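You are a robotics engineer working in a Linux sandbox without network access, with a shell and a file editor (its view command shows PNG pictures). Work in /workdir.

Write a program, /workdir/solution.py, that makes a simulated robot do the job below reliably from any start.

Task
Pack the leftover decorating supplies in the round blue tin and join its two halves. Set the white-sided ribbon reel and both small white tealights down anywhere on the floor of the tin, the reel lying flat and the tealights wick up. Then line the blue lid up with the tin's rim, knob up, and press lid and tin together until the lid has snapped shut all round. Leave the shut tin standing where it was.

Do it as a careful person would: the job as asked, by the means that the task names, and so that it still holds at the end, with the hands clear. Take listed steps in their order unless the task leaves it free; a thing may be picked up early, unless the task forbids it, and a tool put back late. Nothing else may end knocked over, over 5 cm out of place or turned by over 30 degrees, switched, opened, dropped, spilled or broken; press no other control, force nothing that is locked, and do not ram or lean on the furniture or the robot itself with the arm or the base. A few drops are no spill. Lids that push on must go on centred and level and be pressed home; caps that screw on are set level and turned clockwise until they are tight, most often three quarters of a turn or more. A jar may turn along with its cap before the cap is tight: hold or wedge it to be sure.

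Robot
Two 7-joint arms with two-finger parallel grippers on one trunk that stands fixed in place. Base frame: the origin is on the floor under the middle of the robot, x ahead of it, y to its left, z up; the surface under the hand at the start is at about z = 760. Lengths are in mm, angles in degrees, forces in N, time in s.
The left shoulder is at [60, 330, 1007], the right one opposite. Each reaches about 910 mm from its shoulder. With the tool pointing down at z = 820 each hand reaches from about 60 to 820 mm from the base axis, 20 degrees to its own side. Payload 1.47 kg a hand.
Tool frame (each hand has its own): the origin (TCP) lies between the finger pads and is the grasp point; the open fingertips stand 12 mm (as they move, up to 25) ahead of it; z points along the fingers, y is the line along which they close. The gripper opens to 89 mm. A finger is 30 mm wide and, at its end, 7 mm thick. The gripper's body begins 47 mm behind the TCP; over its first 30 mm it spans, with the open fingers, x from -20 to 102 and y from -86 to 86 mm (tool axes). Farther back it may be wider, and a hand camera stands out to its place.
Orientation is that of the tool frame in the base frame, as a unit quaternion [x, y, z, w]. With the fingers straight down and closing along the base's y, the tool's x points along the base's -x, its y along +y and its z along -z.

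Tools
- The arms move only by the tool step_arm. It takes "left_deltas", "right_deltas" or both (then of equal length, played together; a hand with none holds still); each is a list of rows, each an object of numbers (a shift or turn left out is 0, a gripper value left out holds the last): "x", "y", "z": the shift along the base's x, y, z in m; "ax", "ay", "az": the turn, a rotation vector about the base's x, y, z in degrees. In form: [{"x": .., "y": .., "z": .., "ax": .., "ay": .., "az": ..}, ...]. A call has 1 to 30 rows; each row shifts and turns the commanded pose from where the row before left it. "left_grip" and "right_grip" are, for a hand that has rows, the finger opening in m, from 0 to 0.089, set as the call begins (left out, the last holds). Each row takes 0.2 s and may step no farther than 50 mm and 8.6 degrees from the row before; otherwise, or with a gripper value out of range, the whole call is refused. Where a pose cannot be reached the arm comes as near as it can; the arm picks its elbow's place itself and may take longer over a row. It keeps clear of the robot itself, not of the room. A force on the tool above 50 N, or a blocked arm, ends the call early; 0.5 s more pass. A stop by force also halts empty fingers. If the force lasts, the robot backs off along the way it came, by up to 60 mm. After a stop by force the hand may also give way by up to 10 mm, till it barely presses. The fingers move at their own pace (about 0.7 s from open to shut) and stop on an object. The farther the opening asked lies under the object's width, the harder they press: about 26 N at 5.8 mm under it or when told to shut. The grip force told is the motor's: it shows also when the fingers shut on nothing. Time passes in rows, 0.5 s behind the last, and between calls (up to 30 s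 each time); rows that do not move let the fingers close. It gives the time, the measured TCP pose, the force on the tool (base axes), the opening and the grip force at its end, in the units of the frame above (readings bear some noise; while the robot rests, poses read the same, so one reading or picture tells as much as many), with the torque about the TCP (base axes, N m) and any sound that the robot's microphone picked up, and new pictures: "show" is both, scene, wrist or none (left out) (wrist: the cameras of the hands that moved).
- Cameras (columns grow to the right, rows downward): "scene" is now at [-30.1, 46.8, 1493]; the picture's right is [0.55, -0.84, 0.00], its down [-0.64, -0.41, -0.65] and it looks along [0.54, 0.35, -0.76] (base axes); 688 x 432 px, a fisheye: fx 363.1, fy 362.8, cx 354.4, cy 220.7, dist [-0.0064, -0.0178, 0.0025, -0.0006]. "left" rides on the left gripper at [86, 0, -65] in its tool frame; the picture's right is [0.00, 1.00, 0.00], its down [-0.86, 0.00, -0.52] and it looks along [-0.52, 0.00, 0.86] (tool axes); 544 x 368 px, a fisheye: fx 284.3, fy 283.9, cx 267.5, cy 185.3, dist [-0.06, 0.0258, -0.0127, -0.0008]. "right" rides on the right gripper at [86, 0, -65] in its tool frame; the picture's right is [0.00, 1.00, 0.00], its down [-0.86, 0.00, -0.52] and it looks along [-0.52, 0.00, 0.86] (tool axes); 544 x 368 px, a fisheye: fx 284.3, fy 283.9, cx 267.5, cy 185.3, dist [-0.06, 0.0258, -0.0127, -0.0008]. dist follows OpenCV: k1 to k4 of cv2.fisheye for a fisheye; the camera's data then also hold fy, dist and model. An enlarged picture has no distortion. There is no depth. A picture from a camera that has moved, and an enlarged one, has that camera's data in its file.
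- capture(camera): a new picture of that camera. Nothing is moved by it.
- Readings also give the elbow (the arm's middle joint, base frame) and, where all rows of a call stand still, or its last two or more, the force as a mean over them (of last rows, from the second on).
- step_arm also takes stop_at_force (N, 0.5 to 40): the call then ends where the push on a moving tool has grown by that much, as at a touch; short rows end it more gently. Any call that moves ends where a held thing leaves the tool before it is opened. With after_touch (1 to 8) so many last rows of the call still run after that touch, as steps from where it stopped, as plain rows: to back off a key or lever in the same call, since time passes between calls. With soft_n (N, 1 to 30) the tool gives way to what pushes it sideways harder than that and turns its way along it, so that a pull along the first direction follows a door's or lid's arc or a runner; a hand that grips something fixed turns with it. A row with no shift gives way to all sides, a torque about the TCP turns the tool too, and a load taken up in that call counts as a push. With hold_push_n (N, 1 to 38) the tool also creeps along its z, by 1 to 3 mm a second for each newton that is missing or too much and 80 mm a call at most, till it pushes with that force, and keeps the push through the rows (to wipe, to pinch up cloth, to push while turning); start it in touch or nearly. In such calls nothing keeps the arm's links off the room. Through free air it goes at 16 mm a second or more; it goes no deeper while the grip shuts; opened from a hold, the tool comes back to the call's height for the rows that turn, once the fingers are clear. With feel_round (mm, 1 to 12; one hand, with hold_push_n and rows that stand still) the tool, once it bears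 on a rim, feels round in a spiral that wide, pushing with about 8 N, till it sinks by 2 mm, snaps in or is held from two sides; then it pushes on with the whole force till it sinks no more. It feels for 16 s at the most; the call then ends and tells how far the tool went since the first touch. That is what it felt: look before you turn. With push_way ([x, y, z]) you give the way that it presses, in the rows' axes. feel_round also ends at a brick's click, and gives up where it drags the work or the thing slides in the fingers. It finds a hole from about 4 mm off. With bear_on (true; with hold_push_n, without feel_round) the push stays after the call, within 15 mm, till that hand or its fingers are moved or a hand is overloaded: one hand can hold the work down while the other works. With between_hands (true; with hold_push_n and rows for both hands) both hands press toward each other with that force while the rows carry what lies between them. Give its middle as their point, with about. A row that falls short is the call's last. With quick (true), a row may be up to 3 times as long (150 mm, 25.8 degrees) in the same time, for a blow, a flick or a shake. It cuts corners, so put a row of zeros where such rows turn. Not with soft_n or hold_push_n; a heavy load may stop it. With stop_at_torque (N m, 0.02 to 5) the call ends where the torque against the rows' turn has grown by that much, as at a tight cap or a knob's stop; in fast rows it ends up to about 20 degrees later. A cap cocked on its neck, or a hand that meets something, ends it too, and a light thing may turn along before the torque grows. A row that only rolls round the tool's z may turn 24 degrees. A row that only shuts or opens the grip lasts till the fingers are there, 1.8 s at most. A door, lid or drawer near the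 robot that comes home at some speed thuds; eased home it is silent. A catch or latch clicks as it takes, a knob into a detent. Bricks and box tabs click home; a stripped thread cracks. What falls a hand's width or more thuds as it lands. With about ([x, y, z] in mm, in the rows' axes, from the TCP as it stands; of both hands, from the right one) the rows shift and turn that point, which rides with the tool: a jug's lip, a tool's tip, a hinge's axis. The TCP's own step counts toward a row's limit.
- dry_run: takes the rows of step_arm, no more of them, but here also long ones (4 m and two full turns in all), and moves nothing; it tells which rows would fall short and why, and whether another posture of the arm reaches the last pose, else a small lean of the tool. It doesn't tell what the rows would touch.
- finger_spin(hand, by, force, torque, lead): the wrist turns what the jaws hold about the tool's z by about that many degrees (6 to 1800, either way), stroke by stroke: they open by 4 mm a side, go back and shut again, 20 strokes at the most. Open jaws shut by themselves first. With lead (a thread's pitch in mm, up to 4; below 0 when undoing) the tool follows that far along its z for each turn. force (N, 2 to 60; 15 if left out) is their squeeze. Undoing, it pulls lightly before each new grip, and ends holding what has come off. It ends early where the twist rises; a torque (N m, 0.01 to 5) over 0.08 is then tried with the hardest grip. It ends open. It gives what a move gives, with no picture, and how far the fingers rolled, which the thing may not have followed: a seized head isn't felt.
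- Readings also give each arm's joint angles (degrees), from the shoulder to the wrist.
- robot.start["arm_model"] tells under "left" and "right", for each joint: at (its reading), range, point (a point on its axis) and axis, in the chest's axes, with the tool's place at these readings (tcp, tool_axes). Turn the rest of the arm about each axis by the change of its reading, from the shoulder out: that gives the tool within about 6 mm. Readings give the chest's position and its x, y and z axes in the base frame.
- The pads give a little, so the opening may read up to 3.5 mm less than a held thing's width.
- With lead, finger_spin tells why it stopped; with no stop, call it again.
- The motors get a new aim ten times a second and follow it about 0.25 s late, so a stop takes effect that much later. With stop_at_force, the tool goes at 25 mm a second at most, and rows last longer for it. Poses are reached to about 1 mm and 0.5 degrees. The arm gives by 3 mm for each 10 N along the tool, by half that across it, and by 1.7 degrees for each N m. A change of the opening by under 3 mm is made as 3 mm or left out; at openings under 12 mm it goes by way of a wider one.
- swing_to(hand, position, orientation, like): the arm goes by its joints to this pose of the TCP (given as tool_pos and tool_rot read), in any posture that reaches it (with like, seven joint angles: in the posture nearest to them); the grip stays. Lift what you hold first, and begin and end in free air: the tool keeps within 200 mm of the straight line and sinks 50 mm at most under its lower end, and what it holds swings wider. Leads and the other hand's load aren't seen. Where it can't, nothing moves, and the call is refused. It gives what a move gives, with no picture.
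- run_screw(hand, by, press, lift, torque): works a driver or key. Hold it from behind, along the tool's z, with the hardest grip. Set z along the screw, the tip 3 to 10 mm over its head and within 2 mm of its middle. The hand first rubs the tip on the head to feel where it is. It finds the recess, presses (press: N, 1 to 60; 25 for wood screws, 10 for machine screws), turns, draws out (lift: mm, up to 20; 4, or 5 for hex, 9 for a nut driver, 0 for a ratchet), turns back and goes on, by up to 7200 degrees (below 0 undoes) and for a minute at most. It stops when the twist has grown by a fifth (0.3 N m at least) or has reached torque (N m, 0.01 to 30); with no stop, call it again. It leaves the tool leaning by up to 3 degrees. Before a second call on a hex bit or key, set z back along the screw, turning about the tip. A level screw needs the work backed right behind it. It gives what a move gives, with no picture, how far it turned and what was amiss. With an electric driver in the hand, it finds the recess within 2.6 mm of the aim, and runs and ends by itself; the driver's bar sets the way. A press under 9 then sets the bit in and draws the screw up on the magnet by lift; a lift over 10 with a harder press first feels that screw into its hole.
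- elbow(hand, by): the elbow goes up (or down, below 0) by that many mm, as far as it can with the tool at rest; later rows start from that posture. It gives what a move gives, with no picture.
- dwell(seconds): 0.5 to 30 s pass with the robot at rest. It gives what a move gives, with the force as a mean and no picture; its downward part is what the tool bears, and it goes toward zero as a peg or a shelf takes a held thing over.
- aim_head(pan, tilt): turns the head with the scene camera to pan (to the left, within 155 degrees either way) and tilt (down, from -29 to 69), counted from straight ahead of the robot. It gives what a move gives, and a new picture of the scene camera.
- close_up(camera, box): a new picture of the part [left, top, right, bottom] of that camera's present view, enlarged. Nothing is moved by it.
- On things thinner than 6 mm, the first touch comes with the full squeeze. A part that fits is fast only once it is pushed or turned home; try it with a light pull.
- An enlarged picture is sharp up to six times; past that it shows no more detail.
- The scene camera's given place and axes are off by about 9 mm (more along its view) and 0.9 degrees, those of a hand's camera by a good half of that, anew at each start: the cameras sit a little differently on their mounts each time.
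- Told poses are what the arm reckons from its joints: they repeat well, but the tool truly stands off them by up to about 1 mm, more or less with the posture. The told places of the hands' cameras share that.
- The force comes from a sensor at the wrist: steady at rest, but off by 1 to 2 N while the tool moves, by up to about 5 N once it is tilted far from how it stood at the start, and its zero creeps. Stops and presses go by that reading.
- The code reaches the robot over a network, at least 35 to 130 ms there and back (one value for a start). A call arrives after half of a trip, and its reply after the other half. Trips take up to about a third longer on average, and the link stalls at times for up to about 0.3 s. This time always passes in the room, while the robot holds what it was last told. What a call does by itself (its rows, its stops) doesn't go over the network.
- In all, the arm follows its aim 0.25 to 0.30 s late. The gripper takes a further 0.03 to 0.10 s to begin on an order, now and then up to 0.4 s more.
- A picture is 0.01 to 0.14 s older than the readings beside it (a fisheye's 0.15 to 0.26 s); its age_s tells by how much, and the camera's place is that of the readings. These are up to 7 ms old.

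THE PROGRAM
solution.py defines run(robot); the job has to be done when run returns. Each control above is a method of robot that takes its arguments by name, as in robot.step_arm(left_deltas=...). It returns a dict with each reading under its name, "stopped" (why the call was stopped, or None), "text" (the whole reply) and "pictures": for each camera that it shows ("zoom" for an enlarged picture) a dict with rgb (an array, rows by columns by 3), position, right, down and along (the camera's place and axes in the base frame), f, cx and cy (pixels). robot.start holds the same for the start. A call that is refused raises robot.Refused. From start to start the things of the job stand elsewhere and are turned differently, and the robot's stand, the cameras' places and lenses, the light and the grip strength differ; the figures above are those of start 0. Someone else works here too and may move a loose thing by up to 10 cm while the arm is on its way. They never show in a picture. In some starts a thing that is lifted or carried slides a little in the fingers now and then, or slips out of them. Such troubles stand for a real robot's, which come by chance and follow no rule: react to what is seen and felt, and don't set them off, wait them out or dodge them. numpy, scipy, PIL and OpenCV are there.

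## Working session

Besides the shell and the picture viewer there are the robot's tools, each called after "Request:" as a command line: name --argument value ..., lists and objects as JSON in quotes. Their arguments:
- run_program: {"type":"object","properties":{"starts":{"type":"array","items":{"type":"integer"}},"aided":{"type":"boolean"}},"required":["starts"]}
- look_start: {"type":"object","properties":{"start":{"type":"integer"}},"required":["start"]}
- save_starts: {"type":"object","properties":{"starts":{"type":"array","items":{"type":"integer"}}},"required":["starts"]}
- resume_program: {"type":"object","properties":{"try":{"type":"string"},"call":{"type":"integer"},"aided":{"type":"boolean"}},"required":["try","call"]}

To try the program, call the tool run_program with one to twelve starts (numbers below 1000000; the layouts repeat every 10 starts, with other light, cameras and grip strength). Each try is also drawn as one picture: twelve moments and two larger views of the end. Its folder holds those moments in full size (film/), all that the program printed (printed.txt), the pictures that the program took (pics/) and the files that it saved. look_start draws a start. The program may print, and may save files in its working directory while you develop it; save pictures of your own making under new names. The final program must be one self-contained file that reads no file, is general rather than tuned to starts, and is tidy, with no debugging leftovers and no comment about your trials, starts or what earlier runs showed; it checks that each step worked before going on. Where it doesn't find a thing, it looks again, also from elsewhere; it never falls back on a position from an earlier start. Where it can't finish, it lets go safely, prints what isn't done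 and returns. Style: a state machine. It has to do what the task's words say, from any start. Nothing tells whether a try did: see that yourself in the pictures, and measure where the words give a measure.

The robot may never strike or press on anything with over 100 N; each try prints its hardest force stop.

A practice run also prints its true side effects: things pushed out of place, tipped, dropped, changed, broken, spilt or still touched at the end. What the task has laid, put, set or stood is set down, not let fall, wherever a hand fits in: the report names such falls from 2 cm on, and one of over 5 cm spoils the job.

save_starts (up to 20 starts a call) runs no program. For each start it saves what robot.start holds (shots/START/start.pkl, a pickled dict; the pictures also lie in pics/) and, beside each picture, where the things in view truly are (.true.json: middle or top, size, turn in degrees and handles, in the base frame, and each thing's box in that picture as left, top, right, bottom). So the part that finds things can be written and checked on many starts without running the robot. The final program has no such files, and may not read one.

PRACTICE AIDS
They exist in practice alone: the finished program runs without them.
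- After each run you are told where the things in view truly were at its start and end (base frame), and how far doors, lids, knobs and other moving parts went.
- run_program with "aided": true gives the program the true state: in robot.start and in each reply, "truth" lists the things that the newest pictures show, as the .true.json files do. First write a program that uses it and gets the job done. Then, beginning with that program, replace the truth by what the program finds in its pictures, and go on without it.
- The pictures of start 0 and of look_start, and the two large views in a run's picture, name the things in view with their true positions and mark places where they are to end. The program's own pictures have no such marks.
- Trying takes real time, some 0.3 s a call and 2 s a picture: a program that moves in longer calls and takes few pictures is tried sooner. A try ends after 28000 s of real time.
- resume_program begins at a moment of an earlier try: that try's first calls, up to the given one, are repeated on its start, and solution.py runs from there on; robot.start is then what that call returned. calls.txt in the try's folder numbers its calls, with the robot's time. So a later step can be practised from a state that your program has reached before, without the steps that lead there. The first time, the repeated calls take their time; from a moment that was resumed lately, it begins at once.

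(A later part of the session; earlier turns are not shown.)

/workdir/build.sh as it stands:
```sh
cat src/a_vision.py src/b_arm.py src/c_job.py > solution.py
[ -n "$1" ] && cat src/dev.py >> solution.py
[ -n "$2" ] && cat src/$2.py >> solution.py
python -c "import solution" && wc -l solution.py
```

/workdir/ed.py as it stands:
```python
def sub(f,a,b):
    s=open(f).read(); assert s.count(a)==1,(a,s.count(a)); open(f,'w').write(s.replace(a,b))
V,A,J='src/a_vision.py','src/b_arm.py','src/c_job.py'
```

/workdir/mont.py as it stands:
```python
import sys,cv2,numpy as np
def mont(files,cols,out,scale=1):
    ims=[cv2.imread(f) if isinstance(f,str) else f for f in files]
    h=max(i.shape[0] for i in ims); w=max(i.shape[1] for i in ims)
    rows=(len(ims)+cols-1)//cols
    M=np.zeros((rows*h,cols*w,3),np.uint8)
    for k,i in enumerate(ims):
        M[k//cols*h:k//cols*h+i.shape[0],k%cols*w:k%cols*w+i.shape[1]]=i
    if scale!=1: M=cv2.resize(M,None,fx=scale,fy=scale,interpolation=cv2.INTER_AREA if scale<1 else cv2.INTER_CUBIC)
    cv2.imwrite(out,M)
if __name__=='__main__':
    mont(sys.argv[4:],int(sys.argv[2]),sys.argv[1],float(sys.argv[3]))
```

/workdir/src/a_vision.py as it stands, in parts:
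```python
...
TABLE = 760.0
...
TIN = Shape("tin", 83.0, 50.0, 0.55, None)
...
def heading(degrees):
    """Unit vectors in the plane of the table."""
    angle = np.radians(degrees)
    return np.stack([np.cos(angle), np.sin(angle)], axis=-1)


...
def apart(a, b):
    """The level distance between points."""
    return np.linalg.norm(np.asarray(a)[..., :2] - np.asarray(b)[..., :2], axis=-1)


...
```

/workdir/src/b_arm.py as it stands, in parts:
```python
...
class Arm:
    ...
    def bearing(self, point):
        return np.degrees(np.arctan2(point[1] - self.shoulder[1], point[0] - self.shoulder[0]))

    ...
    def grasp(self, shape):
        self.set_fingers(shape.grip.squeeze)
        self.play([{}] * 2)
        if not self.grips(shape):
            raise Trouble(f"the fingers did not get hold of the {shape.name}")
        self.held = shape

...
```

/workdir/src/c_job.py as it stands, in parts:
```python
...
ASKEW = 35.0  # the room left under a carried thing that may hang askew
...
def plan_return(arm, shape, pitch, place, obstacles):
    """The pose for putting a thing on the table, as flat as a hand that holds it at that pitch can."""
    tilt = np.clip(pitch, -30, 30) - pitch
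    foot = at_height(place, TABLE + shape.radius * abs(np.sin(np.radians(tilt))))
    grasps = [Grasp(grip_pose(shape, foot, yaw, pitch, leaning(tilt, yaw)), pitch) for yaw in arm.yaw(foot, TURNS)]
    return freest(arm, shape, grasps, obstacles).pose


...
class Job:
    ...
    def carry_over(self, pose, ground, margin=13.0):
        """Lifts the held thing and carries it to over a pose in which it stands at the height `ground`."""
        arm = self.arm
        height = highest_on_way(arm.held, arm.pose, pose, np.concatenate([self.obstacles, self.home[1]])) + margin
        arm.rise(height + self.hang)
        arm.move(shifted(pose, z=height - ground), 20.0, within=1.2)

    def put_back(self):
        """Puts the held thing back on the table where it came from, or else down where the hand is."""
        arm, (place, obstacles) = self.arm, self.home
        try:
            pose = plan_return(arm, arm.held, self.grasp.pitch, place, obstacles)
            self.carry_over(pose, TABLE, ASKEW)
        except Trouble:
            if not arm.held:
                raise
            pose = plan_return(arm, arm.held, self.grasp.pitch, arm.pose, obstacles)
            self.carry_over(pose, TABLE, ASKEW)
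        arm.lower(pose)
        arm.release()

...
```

Request:
run_program --starts '[50,53,56]' --aided true

```text
start 50: the program ran to its end; ended at 397 s after 208 calls; force stops 0; side effects: none; picture: runs/028_start50/film.png
truly, at the start (base frame, mm): ribbon reel middle [361.0, 430.0, 771.0], turned 94.0 degrees; craft tin top [495.0, 60.0, 764.0], turned -82.0 degrees; tealight middle [534.0, 462.0, 768.0], turned -170.0 degrees; tealight middle [598.0, -88.0, 768.0], turned -87.0 degrees; craft tin middle [495.0, 60.0, 785.0], turned -82.0 degrees; lid middle [460.0, -140.0, 777.0], turned -90.0 degrees; table tripod middle [664.0, -116.0, 827.0], turned 8.0 degrees; tripod leg middle [621.0, -59.0, 786.0], turned to -0.0 degrees (shut 0.0, open 62.0); tripod leg middle [637.0, -182.0, 786.0], turned to -0.0 degrees (shut 0.0, open 62.0); tripod leg middle [736.0, -106.0, 786.0], turned to -0.0 degrees (shut 0.0, open 62.0); tall vase middle [794.0, 97.0, 873.0], turned -90.0 degrees
truly, at the end (base frame, mm): ribbon reel middle [361.0, 430.0, 771.0], turned 94.0 degrees; craft tin top [495.0, 60.0, 764.0], turned -82.0 degrees; tealight middle [525.0, 64.0, 772.0], turned -126.0 degrees; tealight middle [465.0, 53.0, 772.0], turned 68.0 degrees; craft tin middle [495.0, 60.0, 785.0], turned -82.0 degrees; lid middle [460.0, -140.0, 777.0], turned -90.0 degrees; polishing cloth middle [678.0, 483.0, 761.0], its own corners [[571.0, 580.0, 761.0], [579.0, 382.0, 761.0], [778.0, 390.0, 761.0], [770.0, 587.0, 761.0]], 100% lying open; tripod leg middle [637.0, -182.0, 786.0], turned to -0.0 degrees (shut 0.0, open 62.0); border sticker pack middle [681.0, -559.0, 765.0], turned -126.0 degrees
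truly, parts that move: tripod leg turns from 0 (shut) to 62 (open) degrees: -0 at the start, -0 to -0 on the way, -0 at the end; tripod leg turns from 0 (shut) to 62 (open) degrees: -0 at the start, -0 to -0 on the way, -0 at the end; tripod leg turns from 0 (shut) to 62 (open) degrees: -0 at the start, -0 to -0 on the way, -0 at the end; tripod leg turns from 0 (shut) to 62 (open) degrees: -0 at the start, -0 to -0 on the way, -0 at the end
took the tealight at [535. 461.]
turn_over: the tealight slipped out of the fingers
the tealight lies at [464. 371. 759.], tilted by 1 degrees
took the tealight at [464. 371.]
turned the tealight over
the tealight is no longer to be seen at [418. -21.]
the tealight lies at [419. -20. 758.], tilted by 1 degrees
took the tealight at [419. -20.]
set the tealight down at [525.  65.]
took the tealight at [597. -89.]
set the tealight down at [465.  54.]
Not done. Still to be put in place: lid.

start 53: the program ran to its end; ended at 241 s after 119 calls; force stops 0; side effects: none; picture: runs/028_start53/film.png
truly, at the start (base frame, mm): ribbon reel middle [402.0, 129.0, 771.0], turned 175.0 degrees; craft tin top [540.0, -20.0, 764.0], turned -90.0 degrees; tealight middle [601.0, 122.0, 768.0], turned -94.0 degrees; tealight middle [682.0, -61.0, 768.0], turned -7.0 degrees; craft tin middle [540.0, -20.0, 785.0], turned -90.0 degrees; lid middle [510.0, -240.0, 777.0], turned -90.0 degrees; tripod leg middle [671.0, -159.0, 786.0], turned to -0.0 degrees (shut 0.0, open 62.0); table tripod middle [714.0, -216.0, 827.0], turned 8.0 degrees
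truly, at the end (base frame, mm): ribbon reel middle [402.0, 129.0, 771.0], turned 175.0 degrees; craft tin top [540.0, -20.0, 764.0], turned -90.0 degrees; tealight middle [601.0, 122.0, 768.0], turned -94.0 degrees; tealight middle [569.0, -21.0, 772.0], turned -171.0 degrees; craft tin middle [540.0, -20.0, 785.0], turned -90.0 degrees; lid middle [510.0, -240.0, 777.0], turned -90.0 degrees; tripod leg middle [687.0, -282.0, 786.0], turned to -0.0 degrees (shut 0.0, open 62.0)
truly, parts that move: tripod leg turns from 0 (shut) to 62 (open) degrees: -0 at the start, -0 to -0 on the way, -0 at the end; tripod leg turns from 0 (shut) to 62 (open) degrees: -0 at the start, -0 to -0 on the way, -0 at the end; tripod leg turns from 0 (shut) to 62 (open) degrees: -0 at the start, -0 to -0 on the way, -0 at the end; tripod leg turns from 0 (shut) to 62 (open) degrees: -0 at the start, -0 to -0 on the way, -0 at the end
took the tealight at [681. -63.]
turned the tealight over
took the tealight at [419.  18.]
turned the tealight over
set the tealight down at [570. -21.]
Not done. Still to be put in place: tealight, lid.

start 56: the program ran to its end; ended at 1069 s after 602 calls; force stops 0; side effects: tealight tipped; tealight was let fall 4 cm into its place; picture: runs/028_start56/film.png
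truly, at the start (base frame, mm): ribbon reel middle [466.0, 245.0, 771.0], turned -90.0 degrees; craft tin top [462.0, -18.0, 764.0], turned 36.0 degrees; tealight middle [571.0, 232.0, 768.0], turned -15.0 degrees; tealight middle [645.0, -249.0, 768.0], turned -164.0 degrees; craft tin middle [462.0, -18.0, 785.0], turned 36.0 degrees; lid middle [510.0, -240.0, 777.0], turned -90.0 degrees; tripod leg middle [671.0, -159.0, 786.0], turned to -0.0 degrees (shut 0.0, open 62.0); table tripod middle [714.0, -216.0, 827.0], turned 8.0 degrees
truly, at the end (base frame, mm): ribbon reel middle [466.0, 245.0, 771.0], turned -90.0 degrees; craft tin top [462.0, -18.0, 764.0], turned 36.0 degrees; tealight middle [563.0, 226.0, 768.0], turned -19.0 degrees; tealight middle [419.0, 18.0, 772.0], turned -137.0 degrees; craft tin middle [462.0, -18.0, 785.0], turned 36.0 degrees; lid middle [510.0, -240.0, 777.0], turned -90.0 degrees; tripod leg middle [687.0, -282.0, 786.0], turned to -0.0 degrees (shut 0.0, open 62.0)
truly, parts that move: tripod leg turns from 0 (shut) to 62 (open) degrees: -0 at the start, -0 to -0 on the way, -0 at the end; tripod leg turns from 0 (shut) to 62 (open) degrees: -0 at the start, -0 to -0 on the way, -0 at the end; tripod leg turns from 0 (shut) to 62 (open) degrees: -0 at the start, -0 to -0 on the way, -0 at the end; tripod leg turns from 0 (shut) to 62 (open) degrees: -0 at the start, -0 to -0 on the way, -0 at the end
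took the tealight at [ 645. -250.]
turned the tealight over
took the tealight at [570. 232.]
set_down: the tealight did not come to rest on the tin's floor
took the tealight at [569. 231.]
set_down: the tealight did not come to rest on the tin's floor
took the tealight at [569. 230.]
set_down: the tealight did not come to rest on the tin's floor
took the tealight at [569. 230.]
set_down: the tealight did not come to rest on the tin's floor
took the tealight at [567. 230.]
set_down: the tealight did not come to rest on the tin's floor
took the tealight at [567. 230.]
set_down: the tealight did not come to rest on the tin's floor
took the tealight at [568. 229.]
set_down: the tealight did not come to rest on the tin's floor
took the tealight at [568. 228.]
set_down: the tealight did not come to rest on the tin's floor
took the tealight at [567. 227.]
set_down: the tealight did not come to rest on the tin's floor
took the tealight at [566. 227.]
set_down: the tealight did not come to rest on the tin's floor
took the tealight at [565. 227.]
set_down: the tealight did not come to rest on the tin's floor
took the tealight at [563. 226.]
set_down: the tealight did not come to rest on the tin's floor
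took the tealight at [563. 226.]
set_down: the tealight did not come to rest on the tin's floor
Not done. Still to be put in place: tealight, tealight, lid.
```

```bash
cd /workdir && python - <<'E'
from ed import *
sub(J, '''        """Puts the held thing back on the table where it came from, or else down where the hand is."""
        arm, (place, obstacles) = self.arm, self.home
        try:
            pose = plan_return(arm, arm.held, self.grasp.pitch, place, obstacles)
            self.carry_over(pose, TABLE, ASKEW)
        except Trouble:
            if not arm.held:
                raise
            pose = plan_return(arm, arm.held, self.grasp.pitch, arm.pose, obstacles)
            self.carry_over(pose, TABLE, ASKEW)
''', '''        """Puts the held thing back on the table where it came from, or else near the hand, clear of the tin."""
        arm, (place, obstacles) = self.arm, self.home
        try:
            pose = plan_return(arm, arm.held, self.grasp.pitch, place, obstacles)
            self.carry_over(pose, TABLE, ASKEW)
        except Trouble:
            if not arm.held:
                raise
            place, clear = arm.pose, TIN.radius + arm.held.radius + ASKEW
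            if apart(place, self.tin.centre) < clear:
                place = self.tin.centre[:2] + clear * heading(arm.bearing(self.tin.centre) + 180)
            pose = plan_return(arm, arm.held, self.grasp.pitch, place, obstacles)
            self.carry_over(pose, TABLE, ASKEW)
''')
E
sh build.sh dev flip
```

```text
1120 solution.py
```

Request:
run_program --starts '[56]' --aided true

```text
start 56: the program ran to its end; ended at 235 s after 120 calls; force stops 0; side effects: none; picture: runs/029_start56/film.png
truly, at the start (base frame, mm): ribbon reel middle [466.0, 245.0, 771.0], turned -90.0 degrees; craft tin top [462.0, -18.0, 764.0], turned 36.0 degrees; tealight middle [571.0, 232.0, 768.0], turned -15.0 degrees; tealight middle [645.0, -249.0, 768.0], turned -164.0 degrees; craft tin middle [462.0, -18.0, 785.0], turned 36.0 degrees; lid middle [510.0, -240.0, 777.0], turned -90.0 degrees; tripod leg middle [671.0, -159.0, 786.0], turned to -0.0 degrees (shut 0.0, open 62.0); table tripod middle [714.0, -216.0, 827.0], turned 8.0 degrees
truly, at the end (base frame, mm): ribbon reel middle [466.0, 245.0, 771.0], turned -90.0 degrees; craft tin top [462.0, -18.0, 764.0], turned 36.0 degrees; tealight middle [571.0, 232.0, 768.0], turned -15.0 degrees; tealight middle [436.0, -2.0, 772.0], turned -2.0 degrees; craft tin middle [462.0, -18.0, 785.0], turned 36.0 degrees; lid middle [510.0, -240.0, 777.0], turned -90.0 degrees; tripod leg middle [687.0, -282.0, 786.0], turned to -0.0 degrees (shut 0.0, open 62.0)
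truly, parts that move: tripod leg turns from 0 (shut) to 62 (open) degrees: -0 at the start, -0 to -0 on the way, -0 at the end; tripod leg turns from 0 (shut) to 62 (open) degrees: -0 at the start, -0 to -0 on the way, -0 at the end; tripod leg turns from 0 (shut) to 62 (open) degrees: -0 at the start, -0 to -0 on the way, -0 at the end; tripod leg turns from 0 (shut) to 62 (open) degrees: -0 at the start, -0 to -0 on the way, -0 at the end
took the tealight at [ 645. -250.]
turned the tealight over
took the tealight at [357.  73.]
turned the tealight over
set the tealight down at [436.  -3.]
Not done. Still to be put in place: tealight, lid.
```

```bash
cd /workdir && sh build.sh && grep -n -i -E "truth|open\(|Logged|pickle|imwrite|start [0-9]" solution.py; tail -5 solution.py; python -m pyflakes solution.py 2>&1 | head; awk 'length>120' solution.py | wc -l; cp solution.py final_candidate_1.py
```

```text
1063 solution.py
            print("Not done. Still to be put in place: " + ", ".join(shape.name for shape in self.to_do()) + ".")


def run(robot):
    Job(robot).run()
python3.13: No module named pyflakes
0
```

Request:
run_program --starts '[100,101,102,103,104,105,106,107,108,109]' --aided false

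```text
start 100: the program ran to its end; ended at 417 s after 239 calls; force stops 0; side effects: none; picture: runs/030_start100/film.png
truly, at the start (base frame, mm): ribbon reel middle [361.0, 430.0, 771.0], turned 94.0 degrees; craft tin top [495.0, 60.0, 764.0], turned -82.0 degrees; tealight middle [534.0, 462.0, 768.0], turned -170.0 degrees; tealight middle [598.0, -88.0, 768.0], turned -87.0 degrees; craft tin middle [495.0, 60.0, 785.0], turned -82.0 degrees; lid middle [460.0, -140.0, 777.0], turned -90.0 degrees; tripod leg middle [621.0, -59.0, 786.0], turned to -0.0 degrees (shut 0.0, open 62.0); table tripod middle [664.0, -116.0, 827.0], turned 8.0 degrees; tripod leg middle [637.0, -182.0, 786.0], turned to -0.0 degrees (shut 0.0, open 62.0); tripod leg middle [736.0, -106.0, 786.0], turned to -0.0 degrees (shut 0.0, open 62.0); tall vase middle [794.0, 97.0, 873.0], turned -90.0 degrees
truly, at the end (base frame, mm): ribbon reel middle [522.0, 59.0, 775.0], turned 52.0 degrees; craft tin top [494.0, 59.0, 764.0], turned -82.0 degrees; tealight middle [467.0, 26.0, 772.0], turned -127.0 degrees; tealight middle [456.0, 90.0, 772.0], turned 21.0 degrees; craft tin middle [494.0, 59.0, 785.0], turned -82.0 degrees; polishing cloth middle [678.0, 483.0, 761.0], its own corners [[571.0, 580.0, 761.0], [579.0, 382.0, 761.0], [778.0, 390.0, 761.0], [770.0, 587.0, 761.0]], 100% lying open; lid middle [494.0, 59.0, 813.0], turned -74.0 degrees; tripod leg middle [637.0, -182.0, 786.0], turned to -0.0 degrees (shut 0.0, open 62.0); border sticker pack middle [681.0, -559.0, 765.0], turned -126.0 degrees
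truly, parts that move: tripod leg turns from 0 (shut) to 62 (open) degrees: -0 at the start, -0 to -0 on the way, -0 at the end; tripod leg turns from 0 (shut) to 62 (open) degrees: -0 at the start, -0 to -0 on the way, -0 at the end; tripod leg turns from 0 (shut) to 62 (open) degrees: -0 at the start, -0 to -0 on the way, -0 at the end; tripod leg turns from 0 (shut) to 62 (open) degrees: -0 at the start, -0 to -0 on the way, -0 at the end
the reel is no longer to be seen at [360. 430.]
the reel lies at [418. 395. 760.], tilted by 0 degrees
took the reel at [418. 395.]
set the reel down at [522.  61.]
took the tealight at [599. -89.]
set the tealight down at [458.  91.]
took the tealight at [533. 462.]
set_down: the tealight slipped out of the fingers
the tealight lies at [506. 256. 758.], tilted by 1 degrees
took the tealight at [506. 256.]
set the tealight down at [469.  28.]
took the lid at [ 461. -141.]
Done: the reel and both tealights are in the tin, and its lid has snapped shut.

start 101: the program ran to its end; ended at 385 s after 229 calls; force stops 0; side effects: none; picture: runs/030_start101/film.png
truly, at the start (base frame, mm): ribbon reel middle [332.0, 281.0, 771.0], turned -90.0 degrees; craft tin top [456.0, 97.0, 764.0], turned 1.0 degrees; tealight middle [516.0, 331.0, 768.0], turned -102.0 degrees; tealight middle [585.0, -82.0, 768.0], turned 106.0 degrees; craft tin middle [456.0, 97.0, 785.0], turned 1.0 degrees; lid middle [460.0, -140.0, 777.0], turned -90.0 degrees; table tripod middle [664.0, -116.0, 827.0], turned 8.0 degrees; tripod leg middle [621.0, -59.0, 786.0], turned to -0.0 degrees (shut 0.0, open 62.0); tripod leg middle [637.0, -182.0, 786.0], turned to -0.0 degrees (shut 0.0, open 62.0); tripod leg middle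 [736.0, -106.0, 786.0], turned to -0.0 degrees (shut 0.0, open 62.0); tall vase middle [794.0, 97.0, 873.0], turned -90.0 degrees; polishing cloth middle [678.0, 483.0, 761.0], its own corners [[571.0, 580.0, 761.0], [579.0, 382.0, 761.0], [778.0, 390.0, 761.0], [770.0, 587.0, 761.0]], 100% lying open; medium vase middle [829.0, 188.0, 856.0], turned -90.0 degrees
truly, at the end (base frame, mm): ribbon reel middle [481.0, 97.0, 775.0], turned -112.0 degrees; craft tin top [454.0, 96.0, 764.0], turned 2.0 degrees; tealight middle [435.0, 148.0, 772.0], turned -12.0 degrees; tealight middle [413.0, 73.0, 772.0], turned -74.0 degrees; craft tin middle [454.0, 96.0, 785.0], turned 2.0 degrees; lid middle [454.0, 96.0, 813.0], turned -66.0 degrees; polishing cloth middle [678.0, 483.0, 761.0], its own corners [[571.0, 580.0, 761.0], [579.0, 382.0, 761.0], [778.0, 390.0, 761.0], [770.0, 587.0, 761.0]], 100% lying open; tripod leg middle [637.0, -182.0, 786.0], turned to -0.0 degrees (shut 0.0, open 62.0); border sticker pack middle [681.0, -559.0, 765.0], turned -126.0 degrees
truly, parts that move: tripod leg turns from 0 (shut) to 62 (open) degrees: -0 at the start, -0 to -0 on the way, -0 at the end; tripod leg turns from 0 (shut) to 62 (open) degrees: -0 at the start, -0 to -0 on the way, -0 at the end; tripod leg turns from 0 (shut) to 62 (open) degrees: -0 at the start, -0 to -0 on the way, -0 at the end; tripod leg turns from 0 (shut) to 62 (open) degrees: -0 at the start, -0 to -0 on the way, -0 at the end
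took the reel at [331. 281.]
set the reel down at [483.  98.]
took the tealight at [584. -81.]
set the tealight down at [415.  74.]
took the tealight at [514. 331.]
set the tealight down at [438. 149.]
took the lid at [ 459. -139.]
line_up: the lid has shifted in the fingers
took the lid at [ 461. -138.]
Done: the reel and both tealights are in the tin, and its lid has snapped shut.

start 102: the program ran to its end; ended at 373 s after 217 calls; force stops 0; side effects: none; picture: runs/030_start102/film.png
truly, at the start (base frame, mm): ribbon reel middle [539.0, 423.0, 771.0], turned -90.0 degrees; craft tin top [494.0, 95.0, 764.0], turned -111.0 degrees; tealight middle [456.0, 243.0, 768.0], turned 81.0 degrees; tealight middle [649.0, -117.0, 768.0], turned -101.0 degrees; craft tin middle [494.0, 95.0, 785.0], turned -111.0 degrees; lid middle [510.0, -140.0, 777.0], turned -90.0 degrees; tripod leg middle [671.0, -59.0, 786.0], turned to -0.0 degrees (shut 0.0, open 62.0); table tripod middle [714.0, -116.0, 827.0], turned 8.0 degrees; tripod leg middle [687.0, -182.0, 786.0], turned to -0.0 degrees (shut 0.0, open 62.0); tripod leg middle [786.0, -106.0, 786.0], turned to -0.0 degrees (shut 0.0, open 62.0)
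truly, at the end (base frame, mm): ribbon reel middle [519.0, 93.0, 775.0], turned -122.0 degrees; craft tin top [493.0, 93.0, 764.0], turned -111.0 degrees; tealight middle [455.0, 107.0, 772.0], turned 59.0 degrees; tealight middle [467.0, 46.0, 772.0], turned 139.0 degrees; craft tin middle [493.0, 93.0, 785.0], turned -111.0 degrees; lid middle [493.0, 93.0, 813.0], turned -69.0 degrees
truly, parts that move: tripod leg turns from 0 (shut) to 62 (open) degrees: -0 at the start, -0 to -0 on the way, -0 at the end; tripod leg turns from 0 (shut) to 62 (open) degrees: -0 at the start, -0 to -0 on the way, -0 at the end; tripod leg turns from 0 (shut) to 62 (open) degrees: -0 at the start, -0 to -0 on the way, -0 at the end; tripod leg turns from 0 (shut) to 62 (open) degrees: -0 at the start, -0 to -0 on the way, -0 at the end
the reel is no longer to be seen at [540. 423.]
the reel lies at [560. 373. 759.], tilted by 4 degrees
took the reel at [560. 373.]
set the reel down at [521.  95.]
took the tealight at [ 650. -118.]
set the tealight down at [467.  48.]
took the tealight at [456. 242.]
set the tealight down at [456. 109.]
took the lid at [ 511. -141.]
Done: the reel and both tealights are in the tin, and its lid has snapped shut.

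start 103: the program ran to its end; ended at 376 s after 210 calls; force stops 0; side effects: none; picture: runs/030_start103/film.png
truly, at the start (base frame, mm): ribbon reel middle [402.0, 129.0, 771.0], turned 175.0 degrees; craft tin top [540.0, -20.0, 764.0], turned -90.0 degrees; tealight middle [601.0, 122.0, 768.0], turned -94.0 degrees; tealight middle [682.0, -61.0, 768.0], turned -7.0 degrees; craft tin middle [540.0, -20.0, 785.0], turned -90.0 degrees; lid middle [510.0, -240.0, 777.0], turned -90.0 degrees; tripod leg middle [671.0, -159.0, 786.0], turned to -0.0 degrees (shut 0.0, open 62.0); table tripod middle [714.0, -216.0, 827.0], turned 8.0 degrees; tripod leg middle [687.0, -282.0, 786.0], turned to -0.0 degrees (shut 0.0, open 62.0)
truly, at the end (base frame, mm): ribbon reel middle [567.0, -19.0, 775.0], turned 178.0 degrees; craft tin top [539.0, -19.0, 764.0], turned -91.0 degrees; tealight middle [503.0, -39.0, 772.0], turned -62.0 degrees; tealight middle [518.0, 21.0, 772.0], turned -45.0 degrees; craft tin middle [539.0, -19.0, 785.0], turned -91.0 degrees; tripod leg middle [687.0, -282.0, 786.0], turned to -0.0 degrees (shut 0.0, open 62.0)
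truly, parts that move: tripod leg turns from 0 (shut) to 62 (open) degrees: -0 at the start, -0 to -0 on the way, -0 at the end; tripod leg turns from 0 (shut) to 62 (open) degrees: -0 at the start, -0 to -0 on the way, -0 at the end; tripod leg turns from 0 (shut) to 62 (open) degrees: -0 at the start, -0 to -0 on the way, -0 at the end; tripod leg turns from 0 (shut) to 62 (open) degrees: -0 at the start, -0 to -0 on the way, -0 at the end
the reel is no longer to be seen at [402. 129.]
the reel lies at [400.  55. 760.], tilted by 0 degrees
took the reel at [400.  55.]
set the reel down at [567. -20.]
took the tealight at [600. 122.]
set the tealight down at [504. -41.]
took the tealight at [681. -61.]
set the tealight down at [516.  21.]
took the lid at [ 509. -240.]
Done: the reel and both tealights are in the tin, and its lid has snapped shut.

start 104: the program ran to its end; ended at 333 s after 156 calls; force stops 0; side effects: none; picture: runs/030_start104/film.png
truly, at the start (base frame, mm): ribbon reel middle [441.0, 322.0, 771.0], turned 176.0 degrees; craft tin top [563.0, 24.0, 764.0], turned 63.0 degrees; tealight middle [600.0, 249.0, 768.0], turned 177.0 degrees; tealight middle [728.0, 36.0, 768.0], turned -86.0 degrees; craft tin middle [563.0, 24.0, 785.0], turned 63.0 degrees; lid middle [560.0, -190.0, 777.0], turned -90.0 degrees
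truly, at the end (base frame, mm): ribbon reel middle [441.0, 322.0, 771.0], turned 176.0 degrees; craft tin top [563.0, 24.0, 764.0], turned 63.0 degrees; tealight middle [600.0, 249.0, 768.0], turned 177.0 degrees; tealight middle [728.0, 36.0, 768.0], turned -86.0 degrees; craft tin middle [563.0, 24.0, 785.0], turned 63.0 degrees; lid middle [560.0, -190.0, 777.0], turned -90.0 degrees
truly, parts that move: tripod leg turns from 0 (shut) to 62 (open) degrees: -0 at the start, -0 to -0 on the way, -0 at the end; tripod leg turns from 0 (shut) to 62 (open) degrees: -0 at the start, -0 to -0 on the way, -0 at the end; tripod leg turns from 0 (shut) to 62 (open) degrees: -0 at the start, -0 to -0 on the way, -0 at the end
find_tin: the tin is not to be seen
find_tin: the tin is not to be seen
find_tin: the tin is not to be seen
find_tin: the tin is not to be seen
find_tin: the tin is not to be seen
find_tin: the tin is not to be seen
find_tin: the tin is not to be seen
find_tin: the tin is not to be seen
find_tin: the tin is not to be seen
find_tin: the tin is not to be seen
find_tin: the tin is not to be seen
find_tin: the tin is not to be seen
find_tin: the tin is not to be seen
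Not done. Still to be put in place: reel, tealight, tealight, lid.

start 105: the program ran to its end; ended at 344 s after 157 calls; force stops 0; side effects: none; picture: runs/030_start105/film.png
truly, at the start (base frame, mm): ribbon reel middle [496.0, 182.0, 771.0], turned 92.0 degrees; craft tin top [449.0, -17.0, 764.0], turned 37.0 degrees; tealight middle [372.0, 259.0, 768.0], turned 13.0 degrees; tealight middle [636.0, 69.0, 768.0], turned -10.0 degrees; craft tin middle [449.0, -17.0, 785.0], turned 37.0 degrees; lid middle [510.0, -240.0, 777.0], turned -90.0 degrees; tripod leg middle [671.0, -159.0, 786.0], turned to -0.0 degrees (shut 0.0, open 62.0); table tripod middle [714.0, -216.0, 827.0], turned 8.0 degrees; polishing cloth middle [728.0, 383.0, 761.0], its own corners [[621.0, 480.0, 761.0], [629.0, 282.0, 761.0], [828.0, 290.0, 761.0], [820.0, 487.0, 761.0]], 100% lying open; tripod leg middle [687.0, -282.0, 786.0], turned to -0.0 degrees (shut 0.0, open 62.0); tripod leg middle [786.0, -206.0, 786.0], turned to -0.0 degrees (shut 0.0, open 62.0)
truly, at the end (base frame, mm): ribbon reel middle [496.0, 182.0, 771.0], turned 92.0 degrees; craft tin top [449.0, -17.0, 764.0], turned 37.0 degrees; tealight middle [372.0, 259.0, 768.0], turned 13.0 degrees; tealight middle [636.0, 69.0, 768.0], turned -10.0 degrees; craft tin middle [449.0, -17.0, 785.0], turned 37.0 degrees; lid middle [510.0, -240.0, 777.0], turned -90.0 degrees; tripod leg middle [687.0, -282.0, 786.0], turned to -0.0 degrees (shut 0.0, open 62.0)
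truly, parts that move: tripod leg turns from 0 (shut) to 62 (open) degrees: -0 at the start, -0 to -0 on the way, -0 at the end; tripod leg turns from 0 (shut) to 62 (open) degrees: -0 at the start, -0 to -0 on the way, -0 at the end; tripod leg turns from 0 (shut) to 62 (open) degrees: -0 at the start, -0 to -0 on the way, -0 at the end; tripod leg turns from 0 (shut) to 62 (open) degrees: -0 at the start, -0 to -0 on the way, -0 at the end
find_tin: the tin is not to be seen
find_tin: the tin is not to be seen
find_tin: the tin is not to be seen
find_tin: the tin is not to be seen
find_tin: the tin is not to be seen
find_tin: the tin is not to be seen
find_tin: the tin is not to be seen
find_tin: the tin is not to be seen
find_tin: the tin is not to be seen
find_tin: the tin is not to be seen
find_tin: the tin is not to be seen
find_tin: the tin is not to be seen
find_tin: the tin is not to be seen
Not done. Still to be put in place: reel, tealight, tealight, lid.

start 106: the program ran to its end; ended at 407 s after 229 calls; force stops 0; side effects: none; picture: runs/030_start106/film.png
truly, at the start (base frame, mm): ribbon reel middle [466.0, 245.0, 771.0], turned -90.0 degrees; craft tin top [462.0, -18.0, 764.0], turned 36.0 degrees; tealight middle [571.0, 232.0, 768.0], turned -15.0 degrees; tealight middle [645.0, -249.0, 768.0], turned -164.0 degrees; craft tin middle [462.0, -18.0, 785.0], turned 36.0 degrees; lid middle [510.0, -240.0, 777.0], turned -90.0 degrees; tripod leg middle [671.0, -159.0, 786.0], turned to -0.0 degrees (shut 0.0, open 62.0); table tripod middle [714.0, -216.0, 827.0], turned 8.0 degrees; tripod leg middle [687.0, -282.0, 786.0], turned to -0.0 degrees (shut 0.0, open 62.0); tripod leg middle [786.0, -206.0,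 786.0], turned to -0.0 degrees (shut 0.0, open 62.0)
truly, at the end (base frame, mm): ribbon reel middle [438.0, -5.0, 775.0], turned -126.0 degrees; craft tin top [460.0, -19.0, 764.0], turned 36.0 degrees; tealight middle [474.0, -57.0, 772.0], turned 87.0 degrees; tealight middle [508.0, -11.0, 772.0], turned -147.0 degrees; craft tin middle [460.0, -19.0, 785.0], turned 36.0 degrees; tripod leg middle [687.0, -282.0, 786.0], turned to -0.0 degrees (shut 0.0, open 62.0)
truly, parts that move: tripod leg turns from 0 (shut) to 62 (open) degrees: -0 at the start, -0 to -0 on the way, -0 at the end; tripod leg turns from 0 (shut) to 62 (open) degrees: -0 at the start, -0 to -0 on the way, -0 at the end; tripod leg turns from 0 (shut) to 62 (open) degrees: -0 at the start, -0 to -0 on the way, -0 at the end; tripod leg turns from 0 (shut) to 62 (open) degrees: -0 at the start, -0 to -0 on the way, -0 at the end
took the reel at [466. 245.]
set_down: the reel slipped out of the fingers
the reel lies at [464. 245. 760.], tilted by 0 degrees
took the reel at [464. 245.]
set_down: the reel slipped out of the fingers
the reel lies at [461. 223. 760.], tilted by 0 degrees
took the reel at [461. 223.]
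set the reel down at [439.  -5.]
took the tealight at [ 644. -248.]
set the tealight down at [509. -10.]
took the tealight at [570. 231.]
set the tealight down at [476. -56.]
took the lid at [ 509. -239.]
Done: the reel and both tealights are in the tin, and its lid has snapped shut.

start 107: the program ran to its end; ended at 365 s after 216 calls; force stops 0; side effects: none; picture: runs/030_start107/film.png
truly, at the start (base frame, mm): ribbon reel middle [485.0, 347.0, 771.0], turned -173.0 degrees; craft tin top [508.0, 22.0, 764.0], turned 2.0 degrees; tealight middle [599.0, 220.0, 768.0], turned -88.0 degrees; tealight middle [670.0, -50.0, 768.0], turned -90.0 degrees; craft tin middle [508.0, 22.0, 785.0], turned 2.0 degrees; lid middle [510.0, -190.0, 777.0], turned -90.0 degrees; tripod leg middle [671.0, -109.0, 786.0], turned to -0.0 degrees (shut 0.0, open 62.0); table tripod middle [714.0, -166.0, 827.0], turned 8.0 degrees; tripod leg middle [687.0, -232.0, 786.0], turned to -0.0 degrees (shut 0.0, open 62.0); tripod leg middle [786.0, -156.0, 786.0], turned to -0.0 degrees (shut 0.0, open 62.0)
truly, at the end (base frame, mm): ribbon reel middle [534.0, 21.0, 775.0], turned 150.0 degrees; craft tin top [506.0, 21.0, 764.0], turned 3.0 degrees; tealight middle [474.0, -7.0, 772.0], turned -40.0 degrees; tealight middle [474.0, 48.0, 772.0], turned -11.0 degrees; craft tin middle [506.0, 21.0, 785.0], turned 3.0 degrees
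truly, parts that move: tripod leg turns from 0 (shut) to 62 (open) degrees: -0 at the start, -0 to -0 on the way, -0 at the end; tripod leg turns from 0 (shut) to 62 (open) degrees: -0 at the start, -0 to -0 on the way, -0 at the end; tripod leg turns from 0 (shut) to 62 (open) degrees: -0 at the start, -0 to -0 on the way, -0 at the end; tripod leg turns from 0 (shut) to 62 (open) degrees: -0 at the start, -0 to -0 on the way, -0 at the end
took the reel at [485. 347.]
set the reel down at [535.  22.]
took the tealight at [668. -51.]
set the tealight down at [476.  49.]
the tealight is no longer to be seen at [599. 219.]
the tealight lies at [508. 235. 758.], tilted by 1 degrees
took the tealight at [508. 235.]
set the tealight down at [476.  -6.]
took the lid at [ 509. -192.]
Done: the reel and both tealights are in the tin, and its lid has snapped shut.

start 108: the program ran to its end; ended at 319 s after 186 calls; force stops 0; side effects: none; picture: runs/030_start108/film.png
truly, at the start (base frame, mm): ribbon reel middle [500.0, 359.0, 771.0], turned -87.0 degrees; craft tin top [486.0, 11.0, 764.0], turned -89.0 degrees; tealight middle [546.0, 259.0, 768.0], turned 81.0 degrees; tealight middle [700.0, -269.0, 768.0], turned -91.0 degrees; craft tin middle [486.0, 11.0, 785.0], turned -89.0 degrees; lid middle [560.0, -240.0, 777.0], turned -90.0 degrees
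truly, at the end (base frame, mm): ribbon reel middle [511.0, 11.0, 775.0], turned -127.0 degrees; craft tin top [485.0, 11.0, 764.0], turned -90.0 degrees; tealight middle [448.0, -9.0, 772.0], turned 94.0 degrees; craft tin middle [485.0, 11.0, 785.0], turned -90.0 degrees
truly, parts that move: tripod leg turns from 0 (shut) to 62 (open) degrees: -0 at the start, -0 to -0 on the way, -0 at the end; tripod leg turns from 0 (shut) to 62 (open) degrees: -0 at the start, -0 to -0 on the way, -0 at the end; tripod leg turns from 0 (shut) to 62 (open) degrees: -0 at the start, -0 to -0 on the way, -0 at the end; tripod leg turns from 0 (shut) to 62 (open) degrees: -0 at the start, -0 to -0 on the way, -0 at the end
took the reel at [499. 359.]
set the reel down at [512.  11.]
took the tealight at [544. 259.]
set the tealight down at [449. -10.]
took the tealight at [ 700. -268.]
set the tealight down at [455.  48.]
took the lid at [ 560. -239.]
Done: the reel and both tealights are in the tin, and its lid has snapped shut.

start 109: the program ran to its end; ended at 449 s after 259 calls; force stops 0; side effects: none; picture: runs/030_start109/film.png
truly, at the start (base frame, mm): ribbon reel middle [359.0, 168.0, 771.0], turned 91.0 degrees; craft tin top [412.0, -18.0, 764.0], turned 106.0 degrees; tealight middle [475.0, 298.0, 768.0], turned 169.0 degrees; tealight middle [599.0, 79.0, 768.0], turned 12.0 degrees; craft tin middle [412.0, -18.0, 785.0], turned 106.0 degrees; lid middle [460.0, -240.0, 777.0], turned -90.0 degrees; tripod leg middle [621.0, -159.0, 786.0], turned to -0.0 degrees (shut 0.0, open 62.0); table tripod middle [664.0, -216.0, 827.0], turned 8.0 degrees; tripod leg middle [637.0, -282.0, 786.0], turned to -0.0 degrees (shut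 0.0, open 62.0); polishing cloth middle [678.0, 383.0, 761.0], its own corners [[571.0, 480.0, 761.0], [579.0, 282.0, 761.0], [778.0, 290.0, 761.0], [770.0, 487.0, 761.0]], 100% lying open; tripod leg middle [736.0, -206.0, 786.0], turned to -0.0 degrees (shut 0.0, open 62.0); tall vase middle [794.0, -3.0, 873.0], turned -90.0 degrees; medium vase middle [829.0, 88.0, 856.0], turned -90.0 degrees
truly, at the end (base frame, mm): ribbon reel middle [390.0, -4.0, 775.0], turned 16.0 degrees; craft tin top [411.0, -20.0, 764.0], turned 106.0 degrees; tealight middle [419.0, -61.0, 772.0], turned -112.0 degrees; tealight middle [453.0, -20.0, 772.0], turned 17.0 degrees; craft tin middle [411.0, -20.0, 785.0], turned 106.0 degrees; tripod leg middle [637.0, -282.0, 786.0], turned to -0.0 degrees (shut 0.0, open 62.0); polishing cloth middle [678.0, 383.0, 761.0], its own corners [[571.0, 480.0, 761.0], [579.0, 282.0, 761.0], [778.0, 290.0, 761.0], [770.0, 487.0, 761.0]], 100% lying open; table tripod middle [664.0, -216.0, 827.0], turned 8.0 degrees; tripod leg middle [621.0, -159.0, 786.0], turned to -0.0 degrees (shut 0.0, open 62.0); lid middle [411.0, -20.0, 813.0], turned -59.0 degrees
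truly, parts that move: tripod leg turns from 0 (shut) to 62 (open) degrees: -0 at the start, -0 to -0 on the way, -0 at the end; tripod leg turns from 0 (shut) to 62 (open) degrees: -0 at the start, -0 to -0 on the way, -0 at the end; tripod leg turns from 0 (shut) to 62 (open) degrees: -0 at the start, -0 to -0 on the way, -0 at the end
the reel is no longer to be seen at [359. 168.]
the reel lies at [422. 129. 760.], tilted by 0 degrees
took the reel at [422. 129.]
set the reel down at [392.  -1.]
took the tealight at [598.  79.]
set the tealight down at [454. -19.]
took the tealight at [475. 297.]
set the tealight down at [420. -60.]
took the lid at [ 459. -240.]
the lid stopped 6.2 mm over its seat
line_up: the lid has shifted in the fingers
took the lid at [ 459. -241.]
Done: the reel and both tealights are in the tin, and its lid has snapped shut.
```

```bash
cd /workdir && for s in 104 105; do ls runs/030_start$s; ls runs/030_start$s/pics | head -20; head -30 runs/030_start$s/calls.txt | cut -c1-200; done; cat rp.py
```

```text
calls.txt
film
film.png
pics
printed.txt
solution.py
000_left.json
000_left.png
000_right.json
000_right.png
000_scene.json
000_scene.png
003_scene.json
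003_scene.png
005_right.json
005_right.png
009_right.json
009_right.png
011_right.json
011_right.png
014_right.json
014_right.png
019_left.json
019_left.png
022_left.json
022_left.png
1 2.4 s swing_to
2 4.5 s swing_to
3 5.6 s aim_head
4 10.1 s step_arm
5 10.9 s step_arm
6 16.8 s step_arm
7 17.6 s step_arm
8 20.7 s step_arm
9 21.5 s step_arm
10 24.7 s step_arm
11 25.5 s step_arm
12 27.1 s step_arm
13 29.4 s swing_to
14 33.1 s step_arm
15 33.9 s step_arm
16 39.4 s step_arm
17 40.2 s step_arm
18 43.6 s step_arm
19 44.4 s step_arm
20 47.5 s step_arm
21 48.3 s step_arm
22 49.6 s step_arm
23 51.6 s swing_to
24 52.7 s aim_head
25 56.1 s step_arm
26 56.9 s step_arm
27 62.4 s step_arm
28 63.2 s step_arm
29 66.5 s step_arm
30 67.3 s step_arm
calls.txt
film
film.png
pics
printed.txt
solution.py
000_left.json
000_left.png
000_right.json
000_right.png
000_scene.json
000_scene.png
003_scene.json
003_scene.png
005_right.json
005_right.png
008_right.json
008_right.png
010_right.json
010_right.png
013_right.json
013_right.png
018_left.json
018_left.png
021_left.json
021_left.png
1 2.3 s swing_to
2 4.9 s swing_to
3 6.3 s aim_head
4 10.3 s step_arm
5 11.1 s step_arm
6 16.9 s step_arm
7 17.8 s step_arm
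8 20.9 s step_arm
9 21.8 s step_arm
10 25.1 s step_arm
11 26.0 s step_arm
12 27.4 s step_arm
13 30.0 s swing_to
14 33.3 s step_arm
15 34.1 s step_arm
16 39.7 s step_arm
17 40.5 s step_arm
18 43.9 s step_arm
19 44.8 s step_arm
20 47.9 s step_arm
21 48.7 s step_arm
22 50.1 s step_arm
23 52.1 s swing_to
24 53.2 s aim_head
25 56.9 s step_arm
26 57.7 s step_arm
27 63.2 s step_arm
28 64.1 s step_arm
29 67.5 s step_arm
30 68.3 s step_arm
import sys,glob,json,os,numpy as np,cv2
from solution import *
from mont import mont
def pic(path):
    p=json.load(open(path[:-4]+'.json')); p['rgb']=cv2.imread(path)[...,::-1].copy(); return p
def pics(run): return sorted(glob.glob(f'runs/{run}/pics/*.png'))
def mount(run,side):
    F=[f for f in pics(run) if side in f and '000_' not in f]
    for i in range(len(F)-3):
        P=[pic(f) for f in F[i:i+4]]
        if all(abs(p['position'][2]-65-z)<5 for p,z in zip(P,(1000,900,930,875))):
            c=np.array(P[3]['position'])+86*np.array([*P[3]['along'][:2],0])/np.hypot(*P[3]['along'][:2])
            S=[find([View(p)],TIN,c,40)[0] for p in P]
            return fit_mount(S)[0]
def draw(s,im,scale=1,z=None):
    v=s.view
    for p in v.project(v.on_plane(s.rays,s.centre[2])): cv2.circle(im,tuple(((p+.5)*scale*16-8).astype(int)),14,(0,0,255),-1,cv2.LINE_AA,4)
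def sheet(run,sel=None,cols=6,scale=.5,out='v/a.png'):
    ims=[]
    for f in pics(run):
        n=int(os.path.basename(f)[:3])
        if sel is None or n in sel:
            im=cv2.resize(cv2.imread(f),(544,368)); cv2.putText(im,os.path.basename(f)[:5],(5,30),0,1,(0,255,0),2); ims.append(im)
    mont(ims,cols,out,scale)
if __name__=='__main__':
    a=sys.argv
    sel=eval(a[2]) if len(a)>2 else None
    sheet(a[1],sel,int(a[3]) if len(a)>3 else 6,float(a[4]) if len(a)>4 else .5)
```

```bash
cd /workdir && python rp.py 030_start104 "range(1,23)" 4 0.8 && cp v/a.png v/a104.png && python rp.py 030_start105 "range(1,22)" 4 0.8 && cp v/a.png v/a105.png
```

```text
(no output)
```

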